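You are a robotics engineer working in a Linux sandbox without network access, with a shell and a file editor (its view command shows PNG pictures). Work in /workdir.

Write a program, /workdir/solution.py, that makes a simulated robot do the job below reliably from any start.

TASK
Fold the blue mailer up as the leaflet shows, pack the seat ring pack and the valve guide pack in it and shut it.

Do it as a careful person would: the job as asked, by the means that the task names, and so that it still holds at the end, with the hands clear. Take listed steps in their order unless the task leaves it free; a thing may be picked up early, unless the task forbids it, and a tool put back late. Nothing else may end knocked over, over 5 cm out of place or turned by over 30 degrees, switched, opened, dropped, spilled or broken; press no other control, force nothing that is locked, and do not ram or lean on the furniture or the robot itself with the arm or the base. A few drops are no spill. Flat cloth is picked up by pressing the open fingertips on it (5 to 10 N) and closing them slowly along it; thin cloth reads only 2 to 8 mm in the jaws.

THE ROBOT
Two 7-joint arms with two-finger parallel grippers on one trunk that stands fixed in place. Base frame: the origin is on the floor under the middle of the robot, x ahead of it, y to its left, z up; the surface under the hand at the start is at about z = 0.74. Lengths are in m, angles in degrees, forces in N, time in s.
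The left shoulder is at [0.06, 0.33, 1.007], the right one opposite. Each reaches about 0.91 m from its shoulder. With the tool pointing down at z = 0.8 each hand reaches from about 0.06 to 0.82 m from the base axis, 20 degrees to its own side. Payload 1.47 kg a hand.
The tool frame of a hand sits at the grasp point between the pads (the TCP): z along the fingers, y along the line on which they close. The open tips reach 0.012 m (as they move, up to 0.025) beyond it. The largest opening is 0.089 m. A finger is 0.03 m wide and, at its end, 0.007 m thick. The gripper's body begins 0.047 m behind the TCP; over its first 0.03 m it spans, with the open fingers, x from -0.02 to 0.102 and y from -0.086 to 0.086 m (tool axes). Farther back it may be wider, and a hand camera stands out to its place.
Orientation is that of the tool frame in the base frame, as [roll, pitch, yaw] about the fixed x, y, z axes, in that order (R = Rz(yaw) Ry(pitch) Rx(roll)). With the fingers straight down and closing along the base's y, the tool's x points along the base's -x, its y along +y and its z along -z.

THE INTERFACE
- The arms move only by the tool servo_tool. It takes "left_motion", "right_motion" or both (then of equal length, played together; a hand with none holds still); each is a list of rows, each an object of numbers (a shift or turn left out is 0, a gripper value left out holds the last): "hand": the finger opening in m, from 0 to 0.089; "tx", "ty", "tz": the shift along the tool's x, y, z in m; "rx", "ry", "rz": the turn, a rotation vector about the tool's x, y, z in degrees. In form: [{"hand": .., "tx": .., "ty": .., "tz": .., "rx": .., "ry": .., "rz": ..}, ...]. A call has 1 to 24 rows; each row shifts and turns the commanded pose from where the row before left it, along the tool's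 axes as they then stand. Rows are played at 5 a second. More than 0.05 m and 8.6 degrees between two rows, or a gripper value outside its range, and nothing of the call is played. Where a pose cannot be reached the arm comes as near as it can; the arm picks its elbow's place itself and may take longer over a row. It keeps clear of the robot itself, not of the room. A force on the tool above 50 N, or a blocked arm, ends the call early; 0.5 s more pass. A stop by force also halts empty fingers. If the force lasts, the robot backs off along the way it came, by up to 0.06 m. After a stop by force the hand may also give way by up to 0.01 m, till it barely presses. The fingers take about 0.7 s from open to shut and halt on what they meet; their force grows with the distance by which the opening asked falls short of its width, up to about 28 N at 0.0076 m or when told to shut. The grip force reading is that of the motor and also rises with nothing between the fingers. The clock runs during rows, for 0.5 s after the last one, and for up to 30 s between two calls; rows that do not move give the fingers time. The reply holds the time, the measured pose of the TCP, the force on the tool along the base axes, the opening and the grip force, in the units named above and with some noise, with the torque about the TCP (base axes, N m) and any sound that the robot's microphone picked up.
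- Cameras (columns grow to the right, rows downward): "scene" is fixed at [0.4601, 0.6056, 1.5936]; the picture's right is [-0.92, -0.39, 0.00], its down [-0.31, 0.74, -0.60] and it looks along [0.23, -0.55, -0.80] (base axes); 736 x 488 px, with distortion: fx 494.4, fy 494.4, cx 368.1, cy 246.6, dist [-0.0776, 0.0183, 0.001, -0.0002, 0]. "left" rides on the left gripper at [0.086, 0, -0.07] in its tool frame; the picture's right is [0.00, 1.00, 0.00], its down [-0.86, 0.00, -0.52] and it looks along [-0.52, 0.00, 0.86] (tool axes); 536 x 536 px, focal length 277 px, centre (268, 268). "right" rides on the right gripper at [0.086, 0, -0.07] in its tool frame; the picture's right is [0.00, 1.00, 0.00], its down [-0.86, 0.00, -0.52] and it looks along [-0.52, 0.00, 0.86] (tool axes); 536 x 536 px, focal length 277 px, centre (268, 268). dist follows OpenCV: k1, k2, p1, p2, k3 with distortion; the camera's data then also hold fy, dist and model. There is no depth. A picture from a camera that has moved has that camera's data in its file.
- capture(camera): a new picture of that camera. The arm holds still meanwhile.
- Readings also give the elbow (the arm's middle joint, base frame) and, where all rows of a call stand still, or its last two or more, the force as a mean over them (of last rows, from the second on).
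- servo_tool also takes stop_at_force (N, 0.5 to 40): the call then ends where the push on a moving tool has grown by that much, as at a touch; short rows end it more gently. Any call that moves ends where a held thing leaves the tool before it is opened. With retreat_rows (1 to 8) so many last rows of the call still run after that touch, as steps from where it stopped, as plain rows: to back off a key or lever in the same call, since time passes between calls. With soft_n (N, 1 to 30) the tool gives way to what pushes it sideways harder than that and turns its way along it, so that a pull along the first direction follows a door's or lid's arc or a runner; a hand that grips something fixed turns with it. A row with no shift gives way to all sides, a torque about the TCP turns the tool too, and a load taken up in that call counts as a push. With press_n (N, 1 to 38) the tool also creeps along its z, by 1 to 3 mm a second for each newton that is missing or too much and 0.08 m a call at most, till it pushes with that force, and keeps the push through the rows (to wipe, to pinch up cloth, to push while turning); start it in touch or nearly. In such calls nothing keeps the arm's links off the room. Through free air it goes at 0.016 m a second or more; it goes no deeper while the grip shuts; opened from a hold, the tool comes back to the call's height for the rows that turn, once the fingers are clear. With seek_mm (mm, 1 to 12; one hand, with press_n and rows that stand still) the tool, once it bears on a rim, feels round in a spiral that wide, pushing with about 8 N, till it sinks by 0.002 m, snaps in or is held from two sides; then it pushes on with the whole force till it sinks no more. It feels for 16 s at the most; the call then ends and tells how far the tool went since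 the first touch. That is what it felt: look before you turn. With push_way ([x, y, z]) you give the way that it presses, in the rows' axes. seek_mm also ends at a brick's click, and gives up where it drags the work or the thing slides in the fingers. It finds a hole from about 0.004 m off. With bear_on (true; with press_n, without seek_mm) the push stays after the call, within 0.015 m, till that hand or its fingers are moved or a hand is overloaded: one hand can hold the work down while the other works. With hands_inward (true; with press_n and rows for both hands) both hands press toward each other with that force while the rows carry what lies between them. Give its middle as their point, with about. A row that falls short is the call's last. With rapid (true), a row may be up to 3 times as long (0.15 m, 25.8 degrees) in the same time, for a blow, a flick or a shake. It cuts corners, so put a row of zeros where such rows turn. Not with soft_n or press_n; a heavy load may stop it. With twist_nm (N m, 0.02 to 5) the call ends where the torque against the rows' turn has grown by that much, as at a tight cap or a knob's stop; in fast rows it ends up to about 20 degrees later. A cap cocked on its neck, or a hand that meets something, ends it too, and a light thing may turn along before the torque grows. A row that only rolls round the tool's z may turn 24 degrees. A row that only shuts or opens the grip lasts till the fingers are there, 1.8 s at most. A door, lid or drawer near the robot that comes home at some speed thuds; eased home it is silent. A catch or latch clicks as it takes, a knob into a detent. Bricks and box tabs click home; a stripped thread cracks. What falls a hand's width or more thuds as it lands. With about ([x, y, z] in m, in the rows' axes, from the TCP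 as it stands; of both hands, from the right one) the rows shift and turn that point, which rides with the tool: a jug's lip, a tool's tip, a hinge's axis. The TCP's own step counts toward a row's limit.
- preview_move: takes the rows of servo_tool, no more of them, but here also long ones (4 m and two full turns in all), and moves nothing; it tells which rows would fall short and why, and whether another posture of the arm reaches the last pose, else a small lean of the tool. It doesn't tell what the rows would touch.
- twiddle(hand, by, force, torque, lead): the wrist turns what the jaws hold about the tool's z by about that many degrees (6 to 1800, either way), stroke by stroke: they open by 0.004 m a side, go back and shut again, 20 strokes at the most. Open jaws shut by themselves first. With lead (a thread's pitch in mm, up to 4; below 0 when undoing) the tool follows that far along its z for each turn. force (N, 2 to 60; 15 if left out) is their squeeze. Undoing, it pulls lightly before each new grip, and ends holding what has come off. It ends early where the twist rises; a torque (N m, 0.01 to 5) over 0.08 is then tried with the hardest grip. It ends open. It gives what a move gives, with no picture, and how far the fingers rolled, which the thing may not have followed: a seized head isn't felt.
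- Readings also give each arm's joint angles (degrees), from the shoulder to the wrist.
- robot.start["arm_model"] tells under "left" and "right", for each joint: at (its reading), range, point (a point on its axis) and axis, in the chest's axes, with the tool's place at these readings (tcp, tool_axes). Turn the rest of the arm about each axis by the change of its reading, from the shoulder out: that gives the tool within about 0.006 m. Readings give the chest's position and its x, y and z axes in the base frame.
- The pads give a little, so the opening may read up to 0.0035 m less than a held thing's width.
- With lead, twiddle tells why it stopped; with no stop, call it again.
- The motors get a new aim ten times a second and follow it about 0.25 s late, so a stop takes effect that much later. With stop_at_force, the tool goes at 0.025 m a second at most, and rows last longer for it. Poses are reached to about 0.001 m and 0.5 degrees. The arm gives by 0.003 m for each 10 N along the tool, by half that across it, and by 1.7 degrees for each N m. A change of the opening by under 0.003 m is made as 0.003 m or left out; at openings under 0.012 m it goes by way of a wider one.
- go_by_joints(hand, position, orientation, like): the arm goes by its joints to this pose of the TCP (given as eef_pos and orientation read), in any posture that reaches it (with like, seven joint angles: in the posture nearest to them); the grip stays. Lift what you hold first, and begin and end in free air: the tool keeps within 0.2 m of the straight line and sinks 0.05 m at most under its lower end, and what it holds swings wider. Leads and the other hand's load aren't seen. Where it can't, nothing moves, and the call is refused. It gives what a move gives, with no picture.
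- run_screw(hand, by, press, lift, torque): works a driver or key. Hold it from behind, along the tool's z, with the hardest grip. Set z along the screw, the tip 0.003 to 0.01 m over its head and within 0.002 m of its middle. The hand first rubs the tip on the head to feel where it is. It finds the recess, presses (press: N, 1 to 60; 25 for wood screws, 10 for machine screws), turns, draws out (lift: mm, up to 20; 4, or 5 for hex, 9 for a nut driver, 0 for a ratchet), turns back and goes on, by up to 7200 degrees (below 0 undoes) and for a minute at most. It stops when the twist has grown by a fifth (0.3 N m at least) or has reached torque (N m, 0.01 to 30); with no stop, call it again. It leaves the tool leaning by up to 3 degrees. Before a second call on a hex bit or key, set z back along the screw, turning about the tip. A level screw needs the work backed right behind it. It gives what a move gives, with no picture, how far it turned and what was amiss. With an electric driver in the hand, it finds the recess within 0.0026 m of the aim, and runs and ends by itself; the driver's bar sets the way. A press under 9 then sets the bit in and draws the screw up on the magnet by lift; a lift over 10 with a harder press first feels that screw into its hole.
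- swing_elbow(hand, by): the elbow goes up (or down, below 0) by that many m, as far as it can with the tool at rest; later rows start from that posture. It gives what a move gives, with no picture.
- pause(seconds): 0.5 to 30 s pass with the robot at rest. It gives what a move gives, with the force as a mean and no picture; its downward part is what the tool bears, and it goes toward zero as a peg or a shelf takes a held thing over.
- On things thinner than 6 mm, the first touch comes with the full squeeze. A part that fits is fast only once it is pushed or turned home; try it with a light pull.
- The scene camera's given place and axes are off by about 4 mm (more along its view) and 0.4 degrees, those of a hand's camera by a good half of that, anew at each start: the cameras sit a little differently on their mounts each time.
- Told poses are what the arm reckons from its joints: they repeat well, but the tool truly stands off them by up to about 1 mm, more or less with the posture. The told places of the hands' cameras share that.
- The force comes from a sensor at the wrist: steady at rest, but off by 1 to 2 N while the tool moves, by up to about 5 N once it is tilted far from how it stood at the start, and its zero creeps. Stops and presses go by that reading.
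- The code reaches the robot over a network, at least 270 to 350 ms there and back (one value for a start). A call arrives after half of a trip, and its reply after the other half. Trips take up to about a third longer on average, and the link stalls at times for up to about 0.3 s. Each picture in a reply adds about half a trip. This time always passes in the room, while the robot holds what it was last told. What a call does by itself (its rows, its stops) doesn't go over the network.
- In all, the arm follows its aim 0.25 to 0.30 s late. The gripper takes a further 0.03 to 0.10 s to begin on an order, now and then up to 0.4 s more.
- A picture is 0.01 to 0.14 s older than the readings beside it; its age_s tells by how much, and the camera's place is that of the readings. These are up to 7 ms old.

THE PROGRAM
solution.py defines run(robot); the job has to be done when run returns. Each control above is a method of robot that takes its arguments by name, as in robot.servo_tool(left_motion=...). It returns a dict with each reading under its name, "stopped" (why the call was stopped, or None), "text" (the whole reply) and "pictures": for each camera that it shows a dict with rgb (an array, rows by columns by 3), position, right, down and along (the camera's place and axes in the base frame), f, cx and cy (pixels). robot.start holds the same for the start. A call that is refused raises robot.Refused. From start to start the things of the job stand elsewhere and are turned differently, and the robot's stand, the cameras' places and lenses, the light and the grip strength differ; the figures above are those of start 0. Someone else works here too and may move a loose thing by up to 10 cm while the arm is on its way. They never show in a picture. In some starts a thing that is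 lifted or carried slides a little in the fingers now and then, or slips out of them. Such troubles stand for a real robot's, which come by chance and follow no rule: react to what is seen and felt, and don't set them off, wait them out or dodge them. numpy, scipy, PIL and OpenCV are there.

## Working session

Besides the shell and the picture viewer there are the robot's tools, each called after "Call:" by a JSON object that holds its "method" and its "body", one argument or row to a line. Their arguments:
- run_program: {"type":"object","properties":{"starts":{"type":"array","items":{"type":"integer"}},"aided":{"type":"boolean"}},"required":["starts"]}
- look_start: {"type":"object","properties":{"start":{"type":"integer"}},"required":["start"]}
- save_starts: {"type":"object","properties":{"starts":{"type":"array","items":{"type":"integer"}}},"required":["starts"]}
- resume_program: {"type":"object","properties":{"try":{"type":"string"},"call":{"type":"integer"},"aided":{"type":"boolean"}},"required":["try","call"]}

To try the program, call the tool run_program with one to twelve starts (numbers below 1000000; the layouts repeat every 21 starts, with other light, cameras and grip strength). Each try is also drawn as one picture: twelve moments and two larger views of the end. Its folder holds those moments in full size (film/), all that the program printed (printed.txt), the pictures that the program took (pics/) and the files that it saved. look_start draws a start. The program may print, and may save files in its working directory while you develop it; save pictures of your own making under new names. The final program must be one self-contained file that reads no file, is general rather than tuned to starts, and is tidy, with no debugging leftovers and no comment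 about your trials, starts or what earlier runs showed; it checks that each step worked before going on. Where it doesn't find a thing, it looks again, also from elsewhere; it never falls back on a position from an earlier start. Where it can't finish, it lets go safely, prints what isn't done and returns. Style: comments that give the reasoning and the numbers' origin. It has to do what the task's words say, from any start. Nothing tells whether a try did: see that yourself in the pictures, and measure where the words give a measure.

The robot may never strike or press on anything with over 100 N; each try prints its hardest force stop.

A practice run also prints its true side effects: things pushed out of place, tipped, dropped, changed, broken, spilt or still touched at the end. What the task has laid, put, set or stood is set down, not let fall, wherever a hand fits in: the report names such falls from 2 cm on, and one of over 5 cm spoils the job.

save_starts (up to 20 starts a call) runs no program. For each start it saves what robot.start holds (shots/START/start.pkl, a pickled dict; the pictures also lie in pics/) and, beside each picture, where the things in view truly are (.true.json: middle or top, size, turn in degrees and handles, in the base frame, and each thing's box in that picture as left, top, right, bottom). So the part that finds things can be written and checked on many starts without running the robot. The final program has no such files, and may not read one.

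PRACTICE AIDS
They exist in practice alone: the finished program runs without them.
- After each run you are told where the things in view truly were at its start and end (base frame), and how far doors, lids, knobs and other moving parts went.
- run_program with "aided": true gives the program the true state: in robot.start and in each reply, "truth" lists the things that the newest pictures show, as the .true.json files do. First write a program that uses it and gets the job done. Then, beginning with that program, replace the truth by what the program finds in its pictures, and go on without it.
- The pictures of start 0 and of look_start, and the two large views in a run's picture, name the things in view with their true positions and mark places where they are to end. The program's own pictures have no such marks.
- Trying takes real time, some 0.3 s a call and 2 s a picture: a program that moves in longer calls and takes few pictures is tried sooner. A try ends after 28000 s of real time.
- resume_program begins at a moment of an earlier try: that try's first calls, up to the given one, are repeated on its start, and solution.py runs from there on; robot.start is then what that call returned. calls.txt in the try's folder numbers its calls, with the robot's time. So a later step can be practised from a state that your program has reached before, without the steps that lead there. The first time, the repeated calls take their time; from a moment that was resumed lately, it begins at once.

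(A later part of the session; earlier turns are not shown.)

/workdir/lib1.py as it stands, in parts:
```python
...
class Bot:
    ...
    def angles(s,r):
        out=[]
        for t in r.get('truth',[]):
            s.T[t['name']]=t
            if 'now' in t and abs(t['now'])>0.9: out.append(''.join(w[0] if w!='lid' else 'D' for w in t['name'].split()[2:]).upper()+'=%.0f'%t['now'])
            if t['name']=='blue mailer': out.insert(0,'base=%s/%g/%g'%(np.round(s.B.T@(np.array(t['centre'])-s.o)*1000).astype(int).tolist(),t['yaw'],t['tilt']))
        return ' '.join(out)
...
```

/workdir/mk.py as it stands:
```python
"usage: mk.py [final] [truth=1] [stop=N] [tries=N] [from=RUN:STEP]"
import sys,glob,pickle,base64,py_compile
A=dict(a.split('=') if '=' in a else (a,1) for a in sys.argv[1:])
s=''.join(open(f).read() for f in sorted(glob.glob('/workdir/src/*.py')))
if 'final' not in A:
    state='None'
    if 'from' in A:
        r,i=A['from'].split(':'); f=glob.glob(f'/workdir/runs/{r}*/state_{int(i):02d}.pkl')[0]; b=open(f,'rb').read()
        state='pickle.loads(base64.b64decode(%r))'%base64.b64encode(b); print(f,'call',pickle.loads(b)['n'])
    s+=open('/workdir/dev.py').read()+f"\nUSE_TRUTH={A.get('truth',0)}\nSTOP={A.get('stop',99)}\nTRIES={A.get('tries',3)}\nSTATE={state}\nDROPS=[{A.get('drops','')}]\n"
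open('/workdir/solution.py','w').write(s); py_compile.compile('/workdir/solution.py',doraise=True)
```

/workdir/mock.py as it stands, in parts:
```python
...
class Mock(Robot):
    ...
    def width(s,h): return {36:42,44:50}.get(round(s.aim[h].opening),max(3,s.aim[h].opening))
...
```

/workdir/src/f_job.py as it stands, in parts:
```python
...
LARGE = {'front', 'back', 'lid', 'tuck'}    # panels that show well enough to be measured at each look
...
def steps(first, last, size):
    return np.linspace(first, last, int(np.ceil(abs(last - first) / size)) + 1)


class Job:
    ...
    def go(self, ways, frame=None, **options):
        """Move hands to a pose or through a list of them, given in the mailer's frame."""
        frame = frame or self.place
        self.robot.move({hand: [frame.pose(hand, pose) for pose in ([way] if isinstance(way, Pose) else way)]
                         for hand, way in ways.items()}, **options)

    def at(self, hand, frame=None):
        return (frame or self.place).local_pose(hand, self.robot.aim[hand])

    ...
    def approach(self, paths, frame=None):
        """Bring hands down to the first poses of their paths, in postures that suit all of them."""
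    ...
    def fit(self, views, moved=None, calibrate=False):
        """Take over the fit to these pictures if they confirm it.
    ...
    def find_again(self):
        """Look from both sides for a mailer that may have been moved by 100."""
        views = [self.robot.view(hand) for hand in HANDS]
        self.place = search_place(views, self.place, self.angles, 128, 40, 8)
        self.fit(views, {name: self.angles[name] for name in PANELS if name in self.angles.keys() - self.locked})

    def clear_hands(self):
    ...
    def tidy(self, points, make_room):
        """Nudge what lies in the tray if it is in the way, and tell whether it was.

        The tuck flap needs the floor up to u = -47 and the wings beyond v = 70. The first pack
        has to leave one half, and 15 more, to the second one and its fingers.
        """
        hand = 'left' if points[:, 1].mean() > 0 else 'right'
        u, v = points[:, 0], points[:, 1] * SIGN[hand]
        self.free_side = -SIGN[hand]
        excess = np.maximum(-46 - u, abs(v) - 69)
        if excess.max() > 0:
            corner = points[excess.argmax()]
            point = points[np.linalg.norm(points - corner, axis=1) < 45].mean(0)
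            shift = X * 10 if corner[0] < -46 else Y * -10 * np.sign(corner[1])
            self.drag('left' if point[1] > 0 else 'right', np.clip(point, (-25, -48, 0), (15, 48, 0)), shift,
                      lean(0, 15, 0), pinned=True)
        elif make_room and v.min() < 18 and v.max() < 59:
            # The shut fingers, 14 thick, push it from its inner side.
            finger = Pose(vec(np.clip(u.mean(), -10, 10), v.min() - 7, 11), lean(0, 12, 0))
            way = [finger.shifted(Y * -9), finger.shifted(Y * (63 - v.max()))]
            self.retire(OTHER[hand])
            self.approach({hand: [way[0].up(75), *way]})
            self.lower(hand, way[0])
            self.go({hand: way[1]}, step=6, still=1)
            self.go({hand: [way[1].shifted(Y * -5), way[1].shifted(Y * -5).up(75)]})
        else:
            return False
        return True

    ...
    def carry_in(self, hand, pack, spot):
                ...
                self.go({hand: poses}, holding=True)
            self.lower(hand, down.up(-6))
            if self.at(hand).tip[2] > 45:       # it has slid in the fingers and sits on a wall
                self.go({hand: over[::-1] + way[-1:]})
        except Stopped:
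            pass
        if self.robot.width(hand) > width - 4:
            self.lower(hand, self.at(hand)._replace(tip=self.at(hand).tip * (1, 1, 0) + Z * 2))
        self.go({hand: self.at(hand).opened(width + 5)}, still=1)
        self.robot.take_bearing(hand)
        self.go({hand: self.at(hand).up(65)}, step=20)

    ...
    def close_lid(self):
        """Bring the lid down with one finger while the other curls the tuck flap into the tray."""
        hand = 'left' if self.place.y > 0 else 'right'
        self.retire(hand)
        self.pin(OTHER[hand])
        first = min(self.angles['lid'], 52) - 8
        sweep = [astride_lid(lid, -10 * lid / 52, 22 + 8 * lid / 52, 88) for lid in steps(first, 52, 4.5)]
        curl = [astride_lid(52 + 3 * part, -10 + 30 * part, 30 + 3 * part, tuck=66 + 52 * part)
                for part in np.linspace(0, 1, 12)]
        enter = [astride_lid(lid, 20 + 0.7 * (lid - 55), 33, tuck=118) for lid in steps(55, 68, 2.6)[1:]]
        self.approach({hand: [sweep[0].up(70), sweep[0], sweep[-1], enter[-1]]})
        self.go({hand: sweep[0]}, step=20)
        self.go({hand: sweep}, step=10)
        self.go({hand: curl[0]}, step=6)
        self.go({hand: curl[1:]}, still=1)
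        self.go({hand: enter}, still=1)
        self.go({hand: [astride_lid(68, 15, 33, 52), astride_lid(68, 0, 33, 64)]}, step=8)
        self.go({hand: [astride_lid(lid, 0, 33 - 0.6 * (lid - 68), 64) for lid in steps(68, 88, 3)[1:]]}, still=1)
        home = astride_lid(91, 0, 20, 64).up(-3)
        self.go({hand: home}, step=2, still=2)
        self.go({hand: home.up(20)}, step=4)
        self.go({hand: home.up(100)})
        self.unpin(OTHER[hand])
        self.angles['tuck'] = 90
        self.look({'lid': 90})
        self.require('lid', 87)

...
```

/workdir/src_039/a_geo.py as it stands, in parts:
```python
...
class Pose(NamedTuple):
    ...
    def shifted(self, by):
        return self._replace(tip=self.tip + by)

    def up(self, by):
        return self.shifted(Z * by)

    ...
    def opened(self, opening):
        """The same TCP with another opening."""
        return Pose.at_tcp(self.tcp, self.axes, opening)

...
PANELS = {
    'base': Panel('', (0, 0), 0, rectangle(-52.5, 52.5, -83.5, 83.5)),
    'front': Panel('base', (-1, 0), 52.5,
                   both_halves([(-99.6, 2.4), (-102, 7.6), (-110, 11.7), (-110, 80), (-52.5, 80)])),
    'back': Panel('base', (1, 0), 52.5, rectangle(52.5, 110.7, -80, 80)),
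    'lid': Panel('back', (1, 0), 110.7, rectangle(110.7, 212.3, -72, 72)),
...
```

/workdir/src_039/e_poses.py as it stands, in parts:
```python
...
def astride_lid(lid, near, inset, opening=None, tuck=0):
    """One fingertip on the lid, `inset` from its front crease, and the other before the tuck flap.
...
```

```bash
cd /workdir; python3 - <<'E'
p='src/f_job.py'; s=open(p).read()
def rep(a,b):
    global s
    assert s.count(a)==1,a
    s=s.replace(a,b)
rep('''        self.go({hand: self.at(hand).opened(width + 5)}, still=1)
''','''        self.go({hand: self.at(hand).opened(max(width, self.robot.width(hand)) + 5)}, still=1)
''')
rep('''        self.approach({hand: [sweep[0].up(70), sweep[0], sweep[-1], enter[-1]]})
''','''        # The flap springs out over the front wall unless its end is 20 below the rim when the finger leaves.
        deeper = [astride_lid(68 + 8 * part, 29 - 14 * part, 33, enter[-1].opening) for part in (0.25, 0.5, 0.75, 1)]
        self.approach({hand: [sweep[0].up(70), sweep[0], sweep[-1], enter[-1]]})
''')
rep('''        self.go({hand: enter}, still=1)
        self.go({hand: [astride_lid(68, 15, 33, 52), astride_lid(68, 0, 33, 64)]}, step=8)
        self.go({hand: [astride_lid(lid, 0, 33 - 0.6 * (lid - 68), 64) for lid in steps(68, 88, 3)[1:]]}, still=1)
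''','''        self.go({hand: enter + deeper}, still=1)
        self.go({hand: [astride_lid(76, 8, 32, 52), astride_lid(76, 0, 28, 64)]}, step=8)
        self.go({hand: [astride_lid(lid, 0, 33 - 0.6 * (lid - 68), 64) for lid in (79, 82, 85, 88)]}, still=1)
''')
rep('''        self.fit(views, {name: self.angles[name] for name in PANELS if name in self.angles.keys() - self.locked})
''','''        # Ears and wings that have been seen to stand show too little from here to be measured anew.
        unsure = [name for name, angle in self.angles.items() if name in LARGE or angle < 78]
        self.fit(views, {name: self.angles[name] for name in PANELS if name in unsure and name not in self.locked})
''')
rep('''finger.shifted(Y * (63 - v.max()))]''','''finger.shifted(Y * (62 - v.max()))]''')
rep('''            self.go({hand: way[1]}, step=6, still=1)
''','''            self.go({hand: way[1]}, step=3, still=1)
''')
open(p,'w').write(s)
E
python3 mk.py tries=3; python3 mock.py 0 2>&1 | tail -12
```

```text
layout 0 {'mailer': (588.0, 89.0, 4.0), 'edge': 380, 'packs': [(588.0, 367.0, -5.0), (574.0, -251.0, -126.0)]} 39
   fold_front <module> right 59..73 -21..20 -9..0 133..148 -96..-53 30..55 -172..-119 miss 0 margin 3 elbow y 194
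   fold_side <module> right -5..33 8..42 0..43 79..133 49..155 -59..71 -129..-27 miss 0 margin 20 elbow y 188
   hop approach hold_front right [   2.   25.   44.   79.  155.  -60. -130.] [  1. -15.   0. 124.  21.  71.  64.] low 265 far 724 miss 0
   fold_side <module> left -10..28 9..37 0..51 85..136 47..157 -57..74 -134..-30 miss 0 margin 18 elbow y 214
   hop approach look_into_tray left [ -11.   22.   52.   86.  157.  -58. -134.] [  1. -15.   0. 124.  21.  71.  64.] low 265 far 721 miss 0
  time 845
```

Call:
{"method": "run_program", "body": {
  "starts": [21,23,24,25,26,27,28,30,33,35,36,37],
  "aided": true
}}

```text
start 21: the program ran to its end; ended at 976 s after 420 calls; force stops 0; side effects: none; picture: runs/040_start21/film.png
truly, at the start (base frame, m): blue mailer middle [0.588, 0.089, 0.741], turned -86.0 degrees; seat ring pack middle [0.588, 0.367, 0.748], turned -5.0 degrees; blue mailer inside top [0.592, 0.089, 0.743], turned -86.0 degrees; valve guide pack middle [0.574, -0.251, 0.748], turned -126.0 degrees; blue mailer right front ear middle [0.515, -0.02, 0.741], turned to -0.0 degrees (shut 90.0, open 0.0); blue mailer right inner wall middle [0.6, -0.088, 0.741], turned to 0.0 degrees (shut 90.0, open 0.0); blue mailer right wall top middle [0.598, -0.056, 0.741], turned to 0.0 degrees (shut 90.0, open 0.0); blue mailer right outer wall middle [0.595, -0.024, 0.741], turned to -0.0 degrees (shut 90.0, open 0.0); blue mailer left front ear middle [0.501, 0.186, 0.741], turned to -0.0 degrees (shut 90.0, open 0.0); blue mailer front wall middle [0.507, 0.083, 0.741], turned to 0.0 degrees (shut 90.0, open 0.0); blue mailer left inner wall middle [0.576, 0.265, 0.741], turned to 0.0 degrees (shut 90.0, open 0.0); blue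 mailer left wall top middle [0.578, 0.233, 0.741], turned to 0.0 degrees (shut 90.0, open 0.0); blue mailer right back ear middle [0.675, -0.009, 0.741], turned to 0.0 degrees (shut 90.0, open 0.0); blue mailer left outer wall middle [0.58, 0.201, 0.741], turned to -0.0 degrees (shut 90.0, open 0.0); blue mailer back wall middle [0.669, 0.094, 0.741], turned to -0.0 degrees (shut 90.0, open 0.0); blue mailer left back ear middle [0.661, 0.197, 0.741], turned to 0.0 degrees (shut 90.0, open 0.0)
truly, at the end (base frame, m): blue mailer middle [0.556, 0.004, 0.741], turned -90.0 degrees; blue mailer left wall top middle [0.555, 0.084, 0.8], turned to 82.2 degrees (shut 90.0, open 0.0); blue mailer right wall top middle [0.557, -0.076, 0.8], turned to 82.0 degrees (shut 90.0, open 0.0); blue mailer left outer wall middle [0.555, 0.087, 0.771], turned to 89.6 degrees (shut 90.0, open 0.0); blue mailer left lid wing middle [0.556, 0.076, 0.777], turned to 89.0 degrees (shut 90.0, open 0.0); blue mailer left inner wall middle [0.555, 0.08, 0.772], turned to 97.0 degrees (shut 90.0, open 0.0); blue mailer right outer wall middle [0.557, -0.08, 0.771], turned to 89.6 degrees (shut 90.0, open 0.0); blue mailer right lid wing middle [0.557, -0.069, 0.777], turned to 89.1 degrees (shut 90.0, open 0.0); blue mailer right inner wall middle [0.557, -0.073, 0.772], turned to 97.3 degrees (shut 90.0, open 0.0); blue mailer lid middle [0.557, 0.004, 0.798], turned to 90.2 degrees (shut 90.0, open 0.0); blue mailer tuck flap middle [0.506, 0.003, 0.772], turned to 89.4 degrees (shut 90.0, open 0.0); blue mailer front wall middle [0.503, 0.003, 0.77], turned to 89.3 degrees (shut 90.0, open 0.0); blue mailer back wall middle [0.608, 0.004, 0.771], turned to 91.0 degrees (shut 90.0,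 open 0.0)
truly, parts that move: blue mailer right front ear turns from 90 (shut) to 0 (open) degrees: -0 at the start, -5.8 to 155.4 on the way, 89.5 at the end; blue mailer right inner wall turns from 90 (shut) to 0 (open) degrees: 0 at the start, 0 to 100.2 on the way, 97.3 at the end; blue mailer right wall top turns from 90 (shut) to 0 (open) degrees: 0 at the start, 0 to 98.2 on the way, 82 at the end; blue mailer right outer wall turns from 90 (shut) to 0 (open) degrees: -0 at the start, -0 to 90.5 on the way, 89.6 at the end; blue mailer left front ear turns from 90 (shut) to 0 (open) degrees: -0 at the start, -5.8 to 155.4 on the way, 89.5 at the end; blue mailer front wall turns from 90 (shut) to 0 (open) degrees: 0 at the start, 0 to 137.6 on the way, 89.3 at the end; blue mailer left inner wall turns from 90 (shut) to 0 (open) degrees: 0 at the start, 0 to 103.7 on the way, 97 at the end; blue mailer left wall top turns from 90 (shut) to 0 (open) degrees: 0 at the start, 0 to 98.6 on the way, 82.2 at the end

start 23: the program ran to its end; ended at 246 s after 124 calls; force stops 1, the hardest at 50 N; side effects: none; picture: runs/040_start23/film.png
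truly, at the start (base frame, m): blue mailer middle [0.537, -0.014, 0.741], turned -121.0 degrees; seat ring pack middle [0.609, 0.274, 0.748], turned -83.0 degrees; blue mailer inside top [0.54, -0.016, 0.743], turned -121.0 degrees; valve guide pack middle [0.591, -0.291, 0.748], turned -166.0 degrees; blue mailer left front ear middle [0.521, 0.115, 0.741], turned to -0.0 degrees (shut 90.0, open 0.0); blue mailer front wall middle [0.467, 0.028, 0.741], turned to 0.0 degrees (shut 90.0, open 0.0); blue mailer right inner wall middle [0.446, -0.165, 0.741], turned to 0.0 degrees (shut 90.0, open 0.0); blue mailer right wall top middle [0.462, -0.138, 0.741], turned to 0.0 degrees (shut 90.0, open 0.0); blue mailer right outer wall middle [0.479, -0.11, 0.741], turned to -0.0 degrees (shut 90.0, open 0.0); blue mailer left outer wall middle [0.595, 0.082, 0.741], turned to -0.0 degrees (shut 90.0, open 0.0); blue mailer left wall top middle [0.612, 0.11, 0.741], turned to 0.0 degrees (shut 90.0, open 0.0); blue mailer right front ear middle [0.415, -0.061, 0.741], turned to -0.0 degrees (shut 90.0, open 0.0); blue mailer left inner wall middle [0.628, 0.137, 0.741], turned to 0.0 degrees (shut 90.0, open 0.0); blue mailer right back ear middle [0.553, -0.143, 0.741], turned to 0.0 degrees (shut 90.0, open 0.0); blue mailer right lid wing middle [0.628, -0.177, 0.741], turned to 0.0 degrees (shut 90.0, open 0.0); blue mailer left back ear middle [0.659, 0.033, 0.741], turned to 0.0 degrees (shut 90.0, open 0.0)
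truly, at the end (base frame, m): blue mailer middle [0.459, -0.008, 0.742], turned -92.0 degrees; seat ring pack middle [0.609, 0.274, 0.748], turned -83.0 degrees; blue mailer inside top [0.463, -0.008, 0.743], turned -92.0 degrees; valve guide pack middle [0.591, -0.291, 0.748], turned -166.0 degrees; blue mailer right inner wall middle [0.454, -0.185, 0.742], turned to -0.0 degrees (shut 90.0, open 0.0); blue mailer left inner wall middle [0.464, 0.169, 0.742], turned to -0.0 degrees (shut 90.0, open 0.0); blue mailer right lid wing middle [0.598, -0.105, 0.805], turned to 0.6 degrees (shut 90.0, open 0.0); blue mailer right wall top middle [0.455, -0.153, 0.742], turned to 0.3 degrees (shut 90.0, open 0.0); blue mailer right front ear middle [0.393, -0.109, 0.767], turned to -1.1 degrees (shut 90.0, open 0.0); blue mailer left wall top middle [0.463, 0.137, 0.742], turned to 1.0 degrees (shut 90.0, open 0.0); blue mailer left front ear middle [0.399, 0.097, 0.767], turned to -1.1 degrees (shut 90.0, open 0.0); blue mailer right back ear middle [0.531, -0.113, 0.757], turned to 0.2 degrees (shut 90.0, open 0.0); blue mailer right outer wall middle [0.456, -0.12, 0.742], turned to 0.0 degrees (shut 90.0, open 0.0); blue mailer left lid wing middle [0.604, 0.081, 0.805], turned to 0.0 degrees (shut 90.0, open 0.0); blue mailer left outer wall middle [0.462, 0.104, 0.742], turned to -0.0 degrees (shut 90.0, open 0.0); blue mailer left back ear middle [0.537, 0.093, 0.757], turned to 0.0 degrees (shut 90.0, open 0.0)
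truly, parts that move: blue mailer left front ear turns from 90 (shut) to 0 (open) degrees: -0 at the start, -1.2 to 0.1 on the way, -1.1 at the end; blue mailer front wall turns from 90 (shut) to 0 (open) degrees: 0 at the start, 0 to 129.8 on the way, 68.5 at the end; blue mailer right inner wall turns from 90 (shut) to 0 (open) degrees: 0 at the start, 0 to 0 on the way, -0 at the end; blue mailer right wall top turns from 90 (shut) to 0 (open) degrees: 0 at the start, 0 to 0.3 on the way, 0.3 at the end; blue mailer right outer wall turns from 90 (shut) to 0 (open) degrees: -0 at the start, -0 to 0.1 on the way, 0 at the end; blue mailer left outer wall turns from 90 (shut) to 0 (open) degrees: -0 at the start, -0 to 0.5 on the way, -0 at the end; blue mailer left wall top turns from 90 (shut) to 0 (open) degrees: 0 at the start, 0 to 1 on the way, 1 at the end; blue mailer right front ear turns from 90 (shut) to 0 (open) degrees: -0 at the start, -1.2 to -0 on the way, -1.1 at the end
Not done, from the front wall on: the mailer is not seen where it should be.

start 24: the program ran to its end; ended at 1029 s after 465 calls; force stops 0; side effects: none; picture: runs/040_start24/film.png
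truly, at the start (base frame, m): blue mailer middle [0.578, 0.183, 0.741], turned -120.0 degrees; seat ring pack middle [0.569, 0.422, 0.748], turned -152.0 degrees; blue mailer inside top [0.582, 0.181, 0.743], turned -120.0 degrees; valve guide pack middle [0.559, -0.172, 0.748], turned 140.0 degrees; blue mailer right inner wall middle [0.49, 0.03, 0.741], turned to 0.0 degrees (shut 90.0, open 0.0); blue mailer left front ear middle [0.56, 0.312, 0.741], turned to -0.0 degrees (shut 90.0, open 0.0); blue mailer front wall middle [0.508, 0.223, 0.741], turned to 0.0 degrees (shut 90.0, open 0.0); blue mailer right wall top middle [0.506, 0.057, 0.741], turned to 0.0 degrees (shut 90.0, open 0.0); blue mailer right outer wall middle [0.522, 0.085, 0.741], turned to -0.0 degrees (shut 90.0, open 0.0); blue mailer right front ear middle [0.457, 0.134, 0.741], turned to -0.0 degrees (shut 90.0, open 0.0); blue mailer left outer wall middle [0.634, 0.28, 0.741], turned to -0.0 degrees (shut 90.0, open 0.0); blue mailer right back ear middle [0.596, 0.054, 0.741], turned to 0.0 degrees (shut 90.0, open 0.0); blue mailer left wall top middle [0.65, 0.308, 0.741], turned to 0.0 degrees (shut 90.0, open 0.0); blue mailer left inner wall middle [0.666, 0.336, 0.741], turned to 0.0 degrees (shut 90.0, open 0.0); blue mailer right lid wing middle [0.672, 0.021, 0.741], turned to 0.0 degrees (shut 90.0, open 0.0); blue mailer left back ear middle [0.699, 0.232, 0.741], turned to 0.0 degrees (shut 90.0, open 0.0)
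truly, at the end (base frame, m): blue mailer middle [0.559, 0.081, 0.741], turned -90.0 degrees; blue mailer left wall top middle [0.559, 0.162, 0.8], turned to 81.1 degrees (shut 90.0, open 0.0); blue mailer left front ear middle [0.529, 0.161, 0.769], turned to 89.5 degrees (shut 90.0, open 0.0); blue mailer left lid wing middle [0.56, 0.154, 0.776], turned to 89.5 degrees (shut 90.0, open 0.0); blue mailer left outer wall middle [0.559, 0.165, 0.771], turned to 89.6 degrees (shut 90.0, open 0.0); blue mailer left inner wall middle [0.559, 0.158, 0.772], turned to 98.1 degrees (shut 90.0, open 0.0); blue mailer lid middle [0.559, 0.081, 0.797], turned to 91.4 degrees (shut 90.0, open 0.0); blue mailer front wall middle [0.506, 0.081, 0.77], turned to 89.3 degrees (shut 90.0, open 0.0); blue mailer tuck flap middle [0.509, 0.081, 0.77], turned to 88.1 degrees (shut 90.0, open 0.0); blue mailer back wall middle [0.611, 0.082, 0.771], turned to 91.1 degrees (shut 90.0, open 0.0); blue mailer right wall top middle [0.559, 0.001, 0.8], turned to 82.3 degrees (shut 90.0, open 0.0); blue mailer right inner wall middle [0.559, 0.005, 0.772], turned to 97.0 degrees (shut 90.0, open 0.0); blue mailer right outer wall middle [0.559, -0.002, 0.771], turned to 89.6 degrees (shut 90.0, open 0.0)
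truly, parts that move: blue mailer right inner wall turns from 90 (shut) to 0 (open) degrees: 0 at the start, 0 to 105.8 on the way, 97 at the end; blue mailer left front ear turns from 90 (shut) to 0 (open) degrees: -0 at the start, -6 to 152.6 on the way, 89.5 at the end; blue mailer front wall turns from 90 (shut) to 0 (open) degrees: 0 at the start, 0 to 137.6 on the way, 89.3 at the end; blue mailer right wall top turns from 90 (shut) to 0 (open) degrees: 0 at the start, 0 to 98.2 on the way, 82.3 at the end; blue mailer right outer wall turns from 90 (shut) to 0 (open) degrees: -0 at the start, -0.1 to 90.5 on the way, 89.6 at the end; blue mailer right front ear turns from 90 (shut) to 0 (open) degrees: -0 at the start, -6 to 153.4 on the way, 89.5 at the end; blue mailer left outer wall turns from 90 (shut) to 0 (open) degrees: -0 at the start, -0.1 to 90.4 on the way, 89.6 at the end; blue mailer right back ear turns from 90 (shut) to 0 (open) degrees: 0 at the start, -27.7 to 149.2 on the way, 89.5 at the end

start 25: the program ran to its end; ended at 1029 s after 459 calls; force stops 0; side effects: none; picture: runs/040_start25/film.png
truly, at the start (base frame, m): blue mailer middle [0.573, 0.007, 0.741], turned -64.0 degrees; seat ring pack middle [0.566, 0.3, 0.748], turned 155.0 degrees; blue mailer inside top [0.577, 0.009, 0.743], turned -64.0 degrees; valve guide pack middle [0.576, -0.297, 0.748], turned -145.0 degrees; blue mailer left inner wall middle [0.494, 0.165, 0.741], turned to 0.0 degrees (shut 90.0, open 0.0); blue mailer left wall top middle [0.508, 0.137, 0.741], turned to 0.0 degrees (shut 90.0, open 0.0); blue mailer left front ear middle [0.455, 0.064, 0.741], turned to -0.0 degrees (shut 90.0, open 0.0); blue mailer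 left outer wall middle [0.523, 0.108, 0.741], turned to -0.0 degrees (shut 90.0, open 0.0); blue mailer right front ear middle [0.547, -0.12, 0.741], turned to -0.0 degrees (shut 90.0, open 0.0); blue mailer left back ear middle [0.599, 0.135, 0.741], turned to 0.0 degrees (shut 90.0, open 0.0); blue mailer front wall middle [0.5, -0.029, 0.741], turned to 0.0 degrees (shut 90.0, open 0.0); blue mailer right outer wall middle [0.623, -0.093, 0.741], turned to -0.0 degrees (shut 90.0, open 0.0); blue mailer right wall top middle [0.637, -0.122, 0.741], turned to 0.0 degrees (shut 90.0, open 0.0); blue mailer right inner wall middle [0.652, -0.151, 0.741], turned to 0.0 degrees (shut 90.0, open 0.0); blue mailer left lid wing middle [0.676, 0.163, 0.741], turned to 0.0 degrees (shut 90.0, open 0.0); blue mailer back wall middle [0.646, 0.044, 0.741], turned to -0.0 degrees (shut 90.0, open 0.0)
truly, at the end (base frame, m): blue mailer right wall top middle [0.556, -0.081, 0.8], turned to 81.1 degrees (shut 90.0, open 0.0); blue mailer left wall top middle [0.555, 0.079, 0.8], turned to 81.6 degrees (shut 90.0, open 0.0); blue mailer right outer wall middle [0.556, -0.085, 0.771], turned to 89.6 degrees (shut 90.0, open 0.0); blue mailer left outer wall middle [0.555, 0.082, 0.771], turned to 89.6 degrees (shut 90.0, open 0.0); blue mailer right lid wing middle [0.557, -0.073, 0.776], turned to 89.5 degrees (shut 90.0, open 0.0); blue mailer right inner wall middle [0.556, -0.078, 0.772], turned to 98.1 degrees (shut 90.0, open 0.0); blue mailer left lid wing middle [0.556, 0.071, 0.776], turned to 88.9 degrees (shut 90.0, open 0.0); blue mailer left inner wall middle [0.555, 0.075, 0.772], turned to 97.6 degrees (shut 90.0, open 0.0); blue mailer lid middle [0.556,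 -0.001, 0.798], turned to 91.0 degrees (shut 90.0, open 0.0); blue mailer front wall middle [0.503, -0.001, 0.77], turned to 89.2 degrees (shut 90.0, open 0.0); blue mailer back wall middle [0.607, -0.001, 0.771], turned to 91.2 degrees (shut 90.0, open 0.0)
truly, parts that move: blue mailer left inner wall turns from 90 (shut) to 0 (open) degrees: 0 at the start, 0 to 109.8 on the way, 97.6 at the end; blue mailer left wall top turns from 90 (shut) to 0 (open) degrees: 0 at the start, 0 to 98.8 on the way, 81.6 at the end; blue mailer left front ear turns from 90 (shut) to 0 (open) degrees: -0 at the start, -4.3 to 155.1 on the way, 89.5 at the end; blue mailer left outer wall turns from 90 (shut) to 0 (open) degrees: -0 at the start, -0.1 to 90.5 on the way, 89.6 at the end; blue mailer right front ear turns from 90 (shut) to 0 (open) degrees: -0 at the start, -4.3 to 152.7 on the way, 89.5 at the end; blue mailer left back ear turns from 90 (shut) to 0 (open) degrees: 0 at the start, -22.2 to 145.8 on the way, 89.5 at the end; blue mailer front wall turns from 90 (shut) to 0 (open) degrees: 0 at the start, 0 to 136.8 on the way, 89.2 at the end; blue mailer right outer wall turns from 90 (shut) to 0 (open) degrees: -0 at the start, -0 to 90.5 on the way, 89.6 at the end

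start 26: the program ran to its end; ended at 949 s after 441 calls; force stops 0; side effects: none; picture: runs/040_start26/film.png
truly, at the start (base frame, m): blue mailer middle [0.487, 0.059, 0.741], turned -76.0 degrees; seat ring pack middle [0.549, 0.328, 0.748], turned 125.0 degrees; blue mailer inside top [0.491, 0.06, 0.743], turned -76.0 degrees; valve guide pack middle [0.566, -0.239, 0.748], turned -136.0 degrees; blue mailer left inner wall middle [0.443, 0.23, 0.741], turned to 0.0 degrees (shut 90.0, open 0.0); blue mailer left wall top middle [0.451, 0.199, 0.741], turned to 0.0 degrees (shut 90.0, open 0.0); blue mailer left outer wall middle [0.459, 0.168, 0.741], turned to -0.0 degrees (shut 90.0, open 0.0); blue mailer left front ear middle [0.384, 0.139, 0.741], turned to -0.0 degrees (shut 90.0, open 0.0); blue mailer right front ear middle [0.434, -0.06, 0.741], turned to -0.0 degrees (shut 90.0, open 0.0); blue mailer right inner wall middle [0.53, -0.112, 0.741], turned to 0.0 degrees (shut 90.0, open 0.0); blue mailer right wall top middle [0.522, -0.081, 0.741], turned to 0.0 degrees (shut 90.0, open 0.0); blue mailer left back ear middle [0.539, 0.178, 0.741], turned to 0.0 degrees (shut 90.0, open 0.0); blue mailer right outer wall middle [0.514, -0.05, 0.741], turned to -0.0 degrees (shut 90.0, open 0.0); blue mailer front wall middle [0.408, 0.039, 0.741], turned to 0.0 degrees (shut 90.0, open 0.0); blue mailer back wall middle [0.566, 0.079, 0.741], turned to -0.0 degrees (shut 90.0, open 0.0); blue mailer right back ear middle [0.59, -0.021, 0.741], turned to 0.0 degrees (shut 90.0, open 0.0)
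truly, at the end (base frame, m): blue mailer middle [0.556, 0.017, 0.741], turned -87.0 degrees; blue mailer left wall top middle [0.551, 0.097, 0.8], turned to 81.9 degrees (shut 90.0, open 0.0); blue mailer left front ear middle [0.521, 0.095, 0.769], turned to 89.5 degrees (shut 90.0, open 0.0); blue mailer right wall top middle [0.561, -0.063, 0.8], turned to 82.5 degrees (shut 90.0, open 0.0); blue mailer left outer wall middle [0.551, 0.1, 0.771], turned to 89.6 degrees (shut 90.0, open 0.0); blue mailer left lid wing middle [0.552, 0.089, 0.776], turned to 88.9 degrees (shut 90.0, open 0.0); blue mailer left inner wall middle [0.551, 0.093, 0.772], turned to 97.3 degrees (shut 90.0, open 0.0); blue mailer right outer wall middle [0.561, -0.067, 0.771], turned to 89.6 degrees (shut 90.0, open 0.0); blue mailer right lid wing middle [0.561, -0.055, 0.776], turned to 91.3 degrees (shut 90.0, open 0.0); blue mailer right inner wall middle [0.56, -0.059, 0.772], turned to 96.7 degrees (shut 90.0, open 0.0); blue mailer lid middle [0.556, 0.017, 0.797], turned to 91.0 degrees (shut 90.0, open 0.0); blue mailer front wall middle [0.503, 0.014, 0.77], turned to 89.1 degrees (shut 90.0, open 0.0); blue mailer tuck flap middle [0.506, 0.014, 0.77], turned to 88.5 degrees (shut 90.0, open 0.0); blue mailer back wall middle [0.608, 0.02, 0.771], turned to 91.3 degrees (shut 90.0, open 0.0)
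truly, parts that move: blue mailer left inner wall turns from 90 (shut) to 0 (open) degrees: 0 at the start, 0 to 104.5 on the way, 97.3 at the end; blue mailer left wall top turns from 90 (shut) to 0 (open) degrees: 0 at the start, 0 to 98.6 on the way, 81.9 at the end; blue mailer left outer wall turns from 90 (shut) to 0 (open) degrees: -0 at the start, -0.1 to 90.4 on the way, 89.6 at the end; blue mailer left front ear turns from 90 (shut) to 0 (open) degrees: -0 at the start, -3.8 to 151.8 on the way, 89.5 at the end; blue mailer right front ear turns from 90 (shut) to 0 (open) degrees: -0 at the start, -3.8 to 155.3 on the way, 89.5 at the end; blue mailer right inner wall turns from 90 (shut) to 0 (open) degrees: 0 at the start, 0 to 109.4 on the way, 96.7 at the end; blue mailer right wall top turns from 90 (shut) to 0 (open) degrees: 0 at the start, 0 to 98.4 on the way, 82.5 at the end; blue mailer left back ear turns from 90 (shut) to 0 (open) degrees: 0 at the start, -24.7 to 143.8 on the way, 89.5 at the end

start 27: the program ran to its end; ended at 981 s after 438 calls; force stops 0; side effects: none; picture: runs/040_start27/film.png
truly, at the start (base frame, m): blue mailer middle [0.598, 0.06, 0.741], turned -145.0 degrees; seat ring pack middle [0.59, 0.333, 0.748], turned 32.0 degrees; blue mailer inside top [0.6, 0.057, 0.743], turned -145.0 degrees; valve guide pack middle [0.596, -0.251, 0.748], turned 13.0 degrees; blue mailer front wall middle [0.551, 0.127, 0.741], turned to 0.0 degrees (shut 90.0, open 0.0); blue mailer left front ear middle [0.636, 0.185, 0.741], turned to -0.0 degrees (shut 90.0, open 0.0); blue mailer right inner wall middle [0.453, -0.04, 0.741], turned to 0.0 degrees (shut 90.0, open 0.0); blue mailer right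 front ear middle [0.468, 0.067, 0.741], turned to -0.0 degrees (shut 90.0, open 0.0); blue mailer right wall top middle [0.479, -0.022, 0.741], turned to 0.0 degrees (shut 90.0, open 0.0); blue mailer right back ear middle [0.559, -0.064, 0.741], turned to 0.0 degrees (shut 90.0, open 0.0); blue mailer right outer wall middle [0.505, -0.004, 0.741], turned to -0.0 degrees (shut 90.0, open 0.0); blue mailer right lid wing middle [0.614, -0.126, 0.741], turned to 0.0 degrees (shut 90.0, open 0.0); blue mailer left outer wall middle [0.69, 0.125, 0.741], turned to -0.0 degrees (shut 90.0, open 0.0); blue mailer left wall top middle [0.717, 0.143, 0.741], turned to 0.0 degrees (shut 90.0, open 0.0); blue mailer left inner wall middle [0.743, 0.161, 0.741], turned to 0.0 degrees (shut 90.0, open 0.0); blue mailer back wall middle [0.644, -0.007, 0.741], turned to -0.0 degrees (shut 90.0, open 0.0)
truly, at the end (base frame, m): blue mailer middle [0.556, 0.021, 0.741], turned -88.0 degrees; blue mailer left wall top middle [0.553, 0.101, 0.8], turned to 81.0 degrees (shut 90.0, open 0.0); blue mailer left front ear middle [0.523, 0.1, 0.769], turned to 89.5 degrees (shut 90.0, open 0.0); blue mailer left outer wall middle [0.553, 0.105, 0.771], turned to 89.6 degrees (shut 90.0, open 0.0); blue mailer left lid wing middle [0.554, 0.093, 0.777], turned to 91.0 degrees (shut 90.0, open 0.0); blue mailer left inner wall middle [0.553, 0.098, 0.772], turned to 98.2 degrees (shut 90.0, open 0.0); blue mailer right wall top middle [0.558, -0.059, 0.8], turned to 81.7 degrees (shut 90.0, open 0.0); blue mailer right outer wall middle [0.558, -0.062, 0.771], turned to 89.6 degrees (shut 90.0, open 0.0); blue mailer right lid wing middle [0.558, -0.05, 0.777], turned to 90.8 degrees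 (shut 90.0, open 0.0); blue mailer right inner wall middle [0.558, -0.055, 0.772], turned to 97.6 degrees (shut 90.0, open 0.0); blue mailer lid middle [0.556, 0.021, 0.798], turned to 89.9 degrees (shut 90.0, open 0.0); blue mailer tuck flap middle [0.506, 0.02, 0.772], turned to 89.7 degrees (shut 90.0, open 0.0); blue mailer front wall middle [0.503, 0.02, 0.77], turned to 89.1 degrees (shut 90.0, open 0.0); blue mailer back wall middle [0.607, 0.023, 0.771], turned to 91.2 degrees (shut 90.0, open 0.0)
truly, parts that move: blue mailer front wall turns from 90 (shut) to 0 (open) degrees: 0 at the start, 0 to 136.5 on the way, 89.1 at the end; blue mailer left front ear turns from 90 (shut) to 0 (open) degrees: -0 at the start, -3.9 to 154 on the way, 89.5 at the end; blue mailer right inner wall turns from 90 (shut) to 0 (open) degrees: 0 at the start, 0 to 110 on the way, 97.6 at the end; blue mailer right front ear turns from 90 (shut) to 0 (open) degrees: -0 at the start, -3.9 to 154.3 on the way, 89.5 at the end; blue mailer right wall top turns from 90 (shut) to 0 (open) degrees: 0 at the start, 0 to 98.5 on the way, 81.7 at the end; blue mailer right back ear turns from 90 (shut) to 0 (open) degrees: 0 at the start, -22 to 148.3 on the way, 89.5 at the end; blue mailer right outer wall turns from 90 (shut) to 0 (open) degrees: -0 at the start, -0 to 90.5 on the way, 89.6 at the end; blue mailer right lid wing turns from 90 (shut) to 0 (open) degrees: 0 at the start, 0 to 152.9 on the way, 90.8 at the end

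start 28: the program ran to its end; ended at 984 s after 426 calls; force stops 0; side effects: none; picture: runs/040_start28/film.png
truly, at the start (base frame, m): blue mailer middle [0.541, 0.053, 0.741], turned -70.0 degrees; seat ring pack middle [0.558, 0.325, 0.748], turned -87.0 degrees; blue mailer inside top [0.545, 0.054, 0.743], turned -70.0 degrees; valve guide pack middle [0.49, -0.277, 0.748], turned 11.0 degrees; blue mailer right front ear middle [0.501, -0.071, 0.741], turned to -0.0 degrees (shut 90.0, open 0.0); blue mailer left inner wall middle [0.481, 0.219, 0.741], turned to 0.0 degrees (shut 90.0, open 0.0); blue mailer left wall top middle [0.492, 0.189, 0.741], turned to 0.0 degrees (shut 90.0, open 0.0); blue mailer left front ear middle [0.431, 0.122, 0.741], turned to -0.0 degrees (shut 90.0, open 0.0); blue mailer left outer wall middle [0.503, 0.158, 0.741], turned to -0.0 degrees (shut 90.0, open 0.0); blue mailer right inner wall middle [0.601, -0.114, 0.741], turned to 0.0 degrees (shut 90.0, open 0.0); blue mailer right wall top middle [0.59, -0.084, 0.741], turned to 0.0 degrees (shut 90.0, open 0.0); blue mailer right outer wall middle [0.579, -0.053, 0.741], turned to -0.0 degrees (shut 90.0, open 0.0); blue mailer front wall middle [0.465, 0.025, 0.741], turned to 0.0 degrees (shut 90.0, open 0.0); blue mailer left back ear middle [0.581, 0.177, 0.741], turned to 0.0 degrees (shut 90.0, open 0.0); blue mailer back wall middle [0.618, 0.08, 0.741], turned to -0.0 degrees (shut 90.0, open 0.0); blue mailer right back ear middle [0.651, -0.017, 0.741], turned to 0.0 degrees (shut 90.0, open 0.0)
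truly, at the end (base frame, m): blue mailer middle [0.555, 0.002, 0.741], turned -89.0 degrees; blue mailer left wall top middle [0.554, 0.082, 0.8], turned to 81.2 degrees (shut 90.0, open 0.0); blue mailer right wall top middle [0.556, -0.079, 0.8], turned to 85.4 degrees (shut 90.0, open 0.0); blue mailer left front ear middle [0.524, 0.081, 0.769], turned to 89.5 degrees (shut 90.0, open 0.0); blue mailer left outer wall middle [0.554, 0.085, 0.771], turned to 89.6 degrees (shut 90.0, open 0.0); blue mailer left lid wing middle [0.555, 0.074, 0.777], turned to 88.9 degrees (shut 90.0, open 0.0); blue mailer right outer wall middle [0.556, -0.082, 0.771], turned to 89.5 degrees (shut 90.0, open 0.0); blue mailer left inner wall middle [0.554, 0.078, 0.772], turned to 98.0 degrees (shut 90.0, open 0.0); blue mailer right lid wing middle [0.556, -0.07, 0.777], turned to 91.6 degrees (shut 90.0, open 0.0); blue mailer right inner wall middle [0.556, -0.075, 0.772], turned to 93.9 degrees (shut 90.0, open 0.0); blue mailer lid middle [0.555, 0.002, 0.798], turned to 90.5 degrees (shut 90.0, open 0.0); blue mailer tuck flap middle [0.505, 0.001, 0.771], turned to 89.0 degrees (shut 90.0, open 0.0); blue mailer front wall middle [0.502, 0.001, 0.77], turned to 89.2 degrees (shut 90.0, open 0.0); blue mailer back wall middle [0.607, 0.002, 0.771], turned to 91.2 degrees (shut 90.0, open 0.0)
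truly, parts that move: blue mailer right front ear turns from 90 (shut) to 0 (open) degrees: -0 at the start, -5.8 to 157.4 on the way, 89.4 at the end; blue mailer left inner wall turns from 90 (shut) to 0 (open) degrees: 0 at the start, 0 to 110 on the way, 98 at the end; blue mailer left wall top turns from 90 (shut) to 0 (open) degrees: 0 at the start, 0 to 98.8 on the way, 81.2 at the end; blue mailer left front ear turns from 90 (shut) to 0 (open) degrees: -0 at the start, -5.8 to 156 on the way, 89.5 at the end; blue mailer left outer wall turns from 90 (shut) to 0 (open) degrees: -0 at the start, -0.1 to 90.5 on the way, 89.6 at the end; blue mailer right inner wall turns from 90 (shut) to 0 (open) degrees: 0 at the start, 0 to 110.4 on the way, 93.9 at the end; blue mailer right wall top turns from 90 (shut) to 0 (open) degrees: 0 at the start, 0 to 97.8 on the way, 85.4 at the end; blue mailer right outer wall turns from 90 (shut) to 0 (open) degrees: -0 at the start, -0 to 90.5 on the way, 89.5 at the end

start 30: the program ran to its end; ended at 1019 s after 453 calls; force stops 0; side effects: none; picture: runs/040_start30/film.png
truly, at the start (base frame, m): blue mailer middle [0.552, 0.039, 0.741], turned -71.0 degrees; seat ring pack middle [0.67, 0.307, 0.748], turned -76.0 degrees; blue mailer inside top [0.556, 0.04, 0.743], turned -71.0 degrees; valve guide pack middle [0.594, -0.258, 0.748], turned 38.0 degrees; blue mailer left inner wall middle [0.493, 0.205, 0.741], turned to 0.0 degrees (shut 90.0, open 0.0); blue mailer left wall top middle [0.504, 0.175, 0.741], turned to 0.0 degrees (shut 90.0, open 0.0); blue mailer left outer wall middle [0.515, 0.145, 0.741], turned to -0.0 degrees (shut 90.0, open 0.0); blue mailer left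 front ear middle [0.442, 0.109, 0.741], turned to -0.0 degrees (shut 90.0, open 0.0); blue mailer left back ear middle [0.593, 0.162, 0.741], turned to 0.0 degrees (shut 90.0, open 0.0); blue mailer left lid wing middle [0.674, 0.18, 0.741], turned to 0.0 degrees (shut 90.0, open 0.0); blue mailer front wall middle [0.475, 0.012, 0.741], turned to 0.0 degrees (shut 90.0, open 0.0); blue mailer back wall middle [0.629, 0.066, 0.741], turned to -0.0 degrees (shut 90.0, open 0.0); blue mailer lid middle [0.704, 0.092, 0.741], turned to -0.0 degrees (shut 90.0, open 0.0); blue mailer right outer wall middle [0.589, -0.067, 0.741], turned to -0.0 degrees (shut 90.0, open 0.0); blue mailer right front ear middle [0.511, -0.085, 0.741], turned to -0.0 degrees (shut 90.0, open 0.0); blue mailer right back ear middle [0.662, -0.032, 0.741], turned to 0.0 degrees (shut 90.0, open 0.0)
truly, at the end (base frame, m): blue mailer middle [0.56, 0.016, 0.741], turned -89.0 degrees; blue mailer left wall top middle [0.558, 0.096, 0.8], turned to 81.2 degrees (shut 90.0, open 0.0); blue mailer left front ear middle [0.528, 0.095, 0.769], turned to 89.5 degrees (shut 90.0, open 0.0); blue mailer right wall top middle [0.562, -0.064, 0.8], turned to 81.3 degrees (shut 90.0, open 0.0); blue mailer left outer wall middle [0.558, 0.1, 0.771], turned to 89.6 degrees (shut 90.0, open 0.0); blue mailer left lid wing middle [0.559, 0.088, 0.776], turned to 90.4 degrees (shut 90.0, open 0.0); blue mailer left inner wall middle [0.558, 0.093, 0.772], turned to 98.0 degrees (shut 90.0, open 0.0); blue mailer right outer wall middle [0.562, -0.067, 0.771], turned to 89.6 degrees (shut 90.0, open 0.0); blue mailer right inner wall middle [0.562, -0.06, 0.772], turned to 97.9 degrees (shut 90.0, open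 0.0); blue mailer lid middle [0.56, 0.016, 0.797], turned to 91.3 degrees (shut 90.0, open 0.0); blue mailer front wall middle [0.507, 0.015, 0.77], turned to 89.2 degrees (shut 90.0, open 0.0); blue mailer tuck flap middle [0.51, 0.015, 0.77], turned to 88.3 degrees (shut 90.0, open 0.0); blue mailer back wall middle [0.612, 0.017, 0.771], turned to 91.2 degrees (shut 90.0, open 0.0)
truly, parts that move: blue mailer left inner wall turns from 90 (shut) to 0 (open) degrees: 0 at the start, 0 to 108.9 on the way, 98 at the end; blue mailer left wall top turns from 90 (shut) to 0 (open) degrees: 0 at the start, 0 to 98.8 on the way, 81.2 at the end; blue mailer left outer wall turns from 90 (shut) to 0 (open) degrees: -0 at the start, -0.1 to 90.4 on the way, 89.6 at the end; blue mailer left front ear turns from 90 (shut) to 0 (open) degrees: -0 at the start, -6.1 to 151.7 on the way, 89.5 at the end; blue mailer left back ear turns from 90 (shut) to 0 (open) degrees: 0 at the start, -27.3 to 144.2 on the way, 89.5 at the end; blue mailer left lid wing turns from 90 (shut) to 0 (open) degrees: 0 at the start, 0 to 152.4 on the way, 90.4 at the end; blue mailer front wall turns from 90 (shut) to 0 (open) degrees: 0 at the start, 0 to 137.7 on the way, 89.2 at the end; blue mailer back wall turns from 90 (shut) to 0 (open) degrees: -0 at the start, -0 to 147.5 on the way, 91.2 at the end

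start 33: the program ran to its end; ended at 945 s after 433 calls; force stops 0; side effects: none; picture: runs/040_start33/film.png
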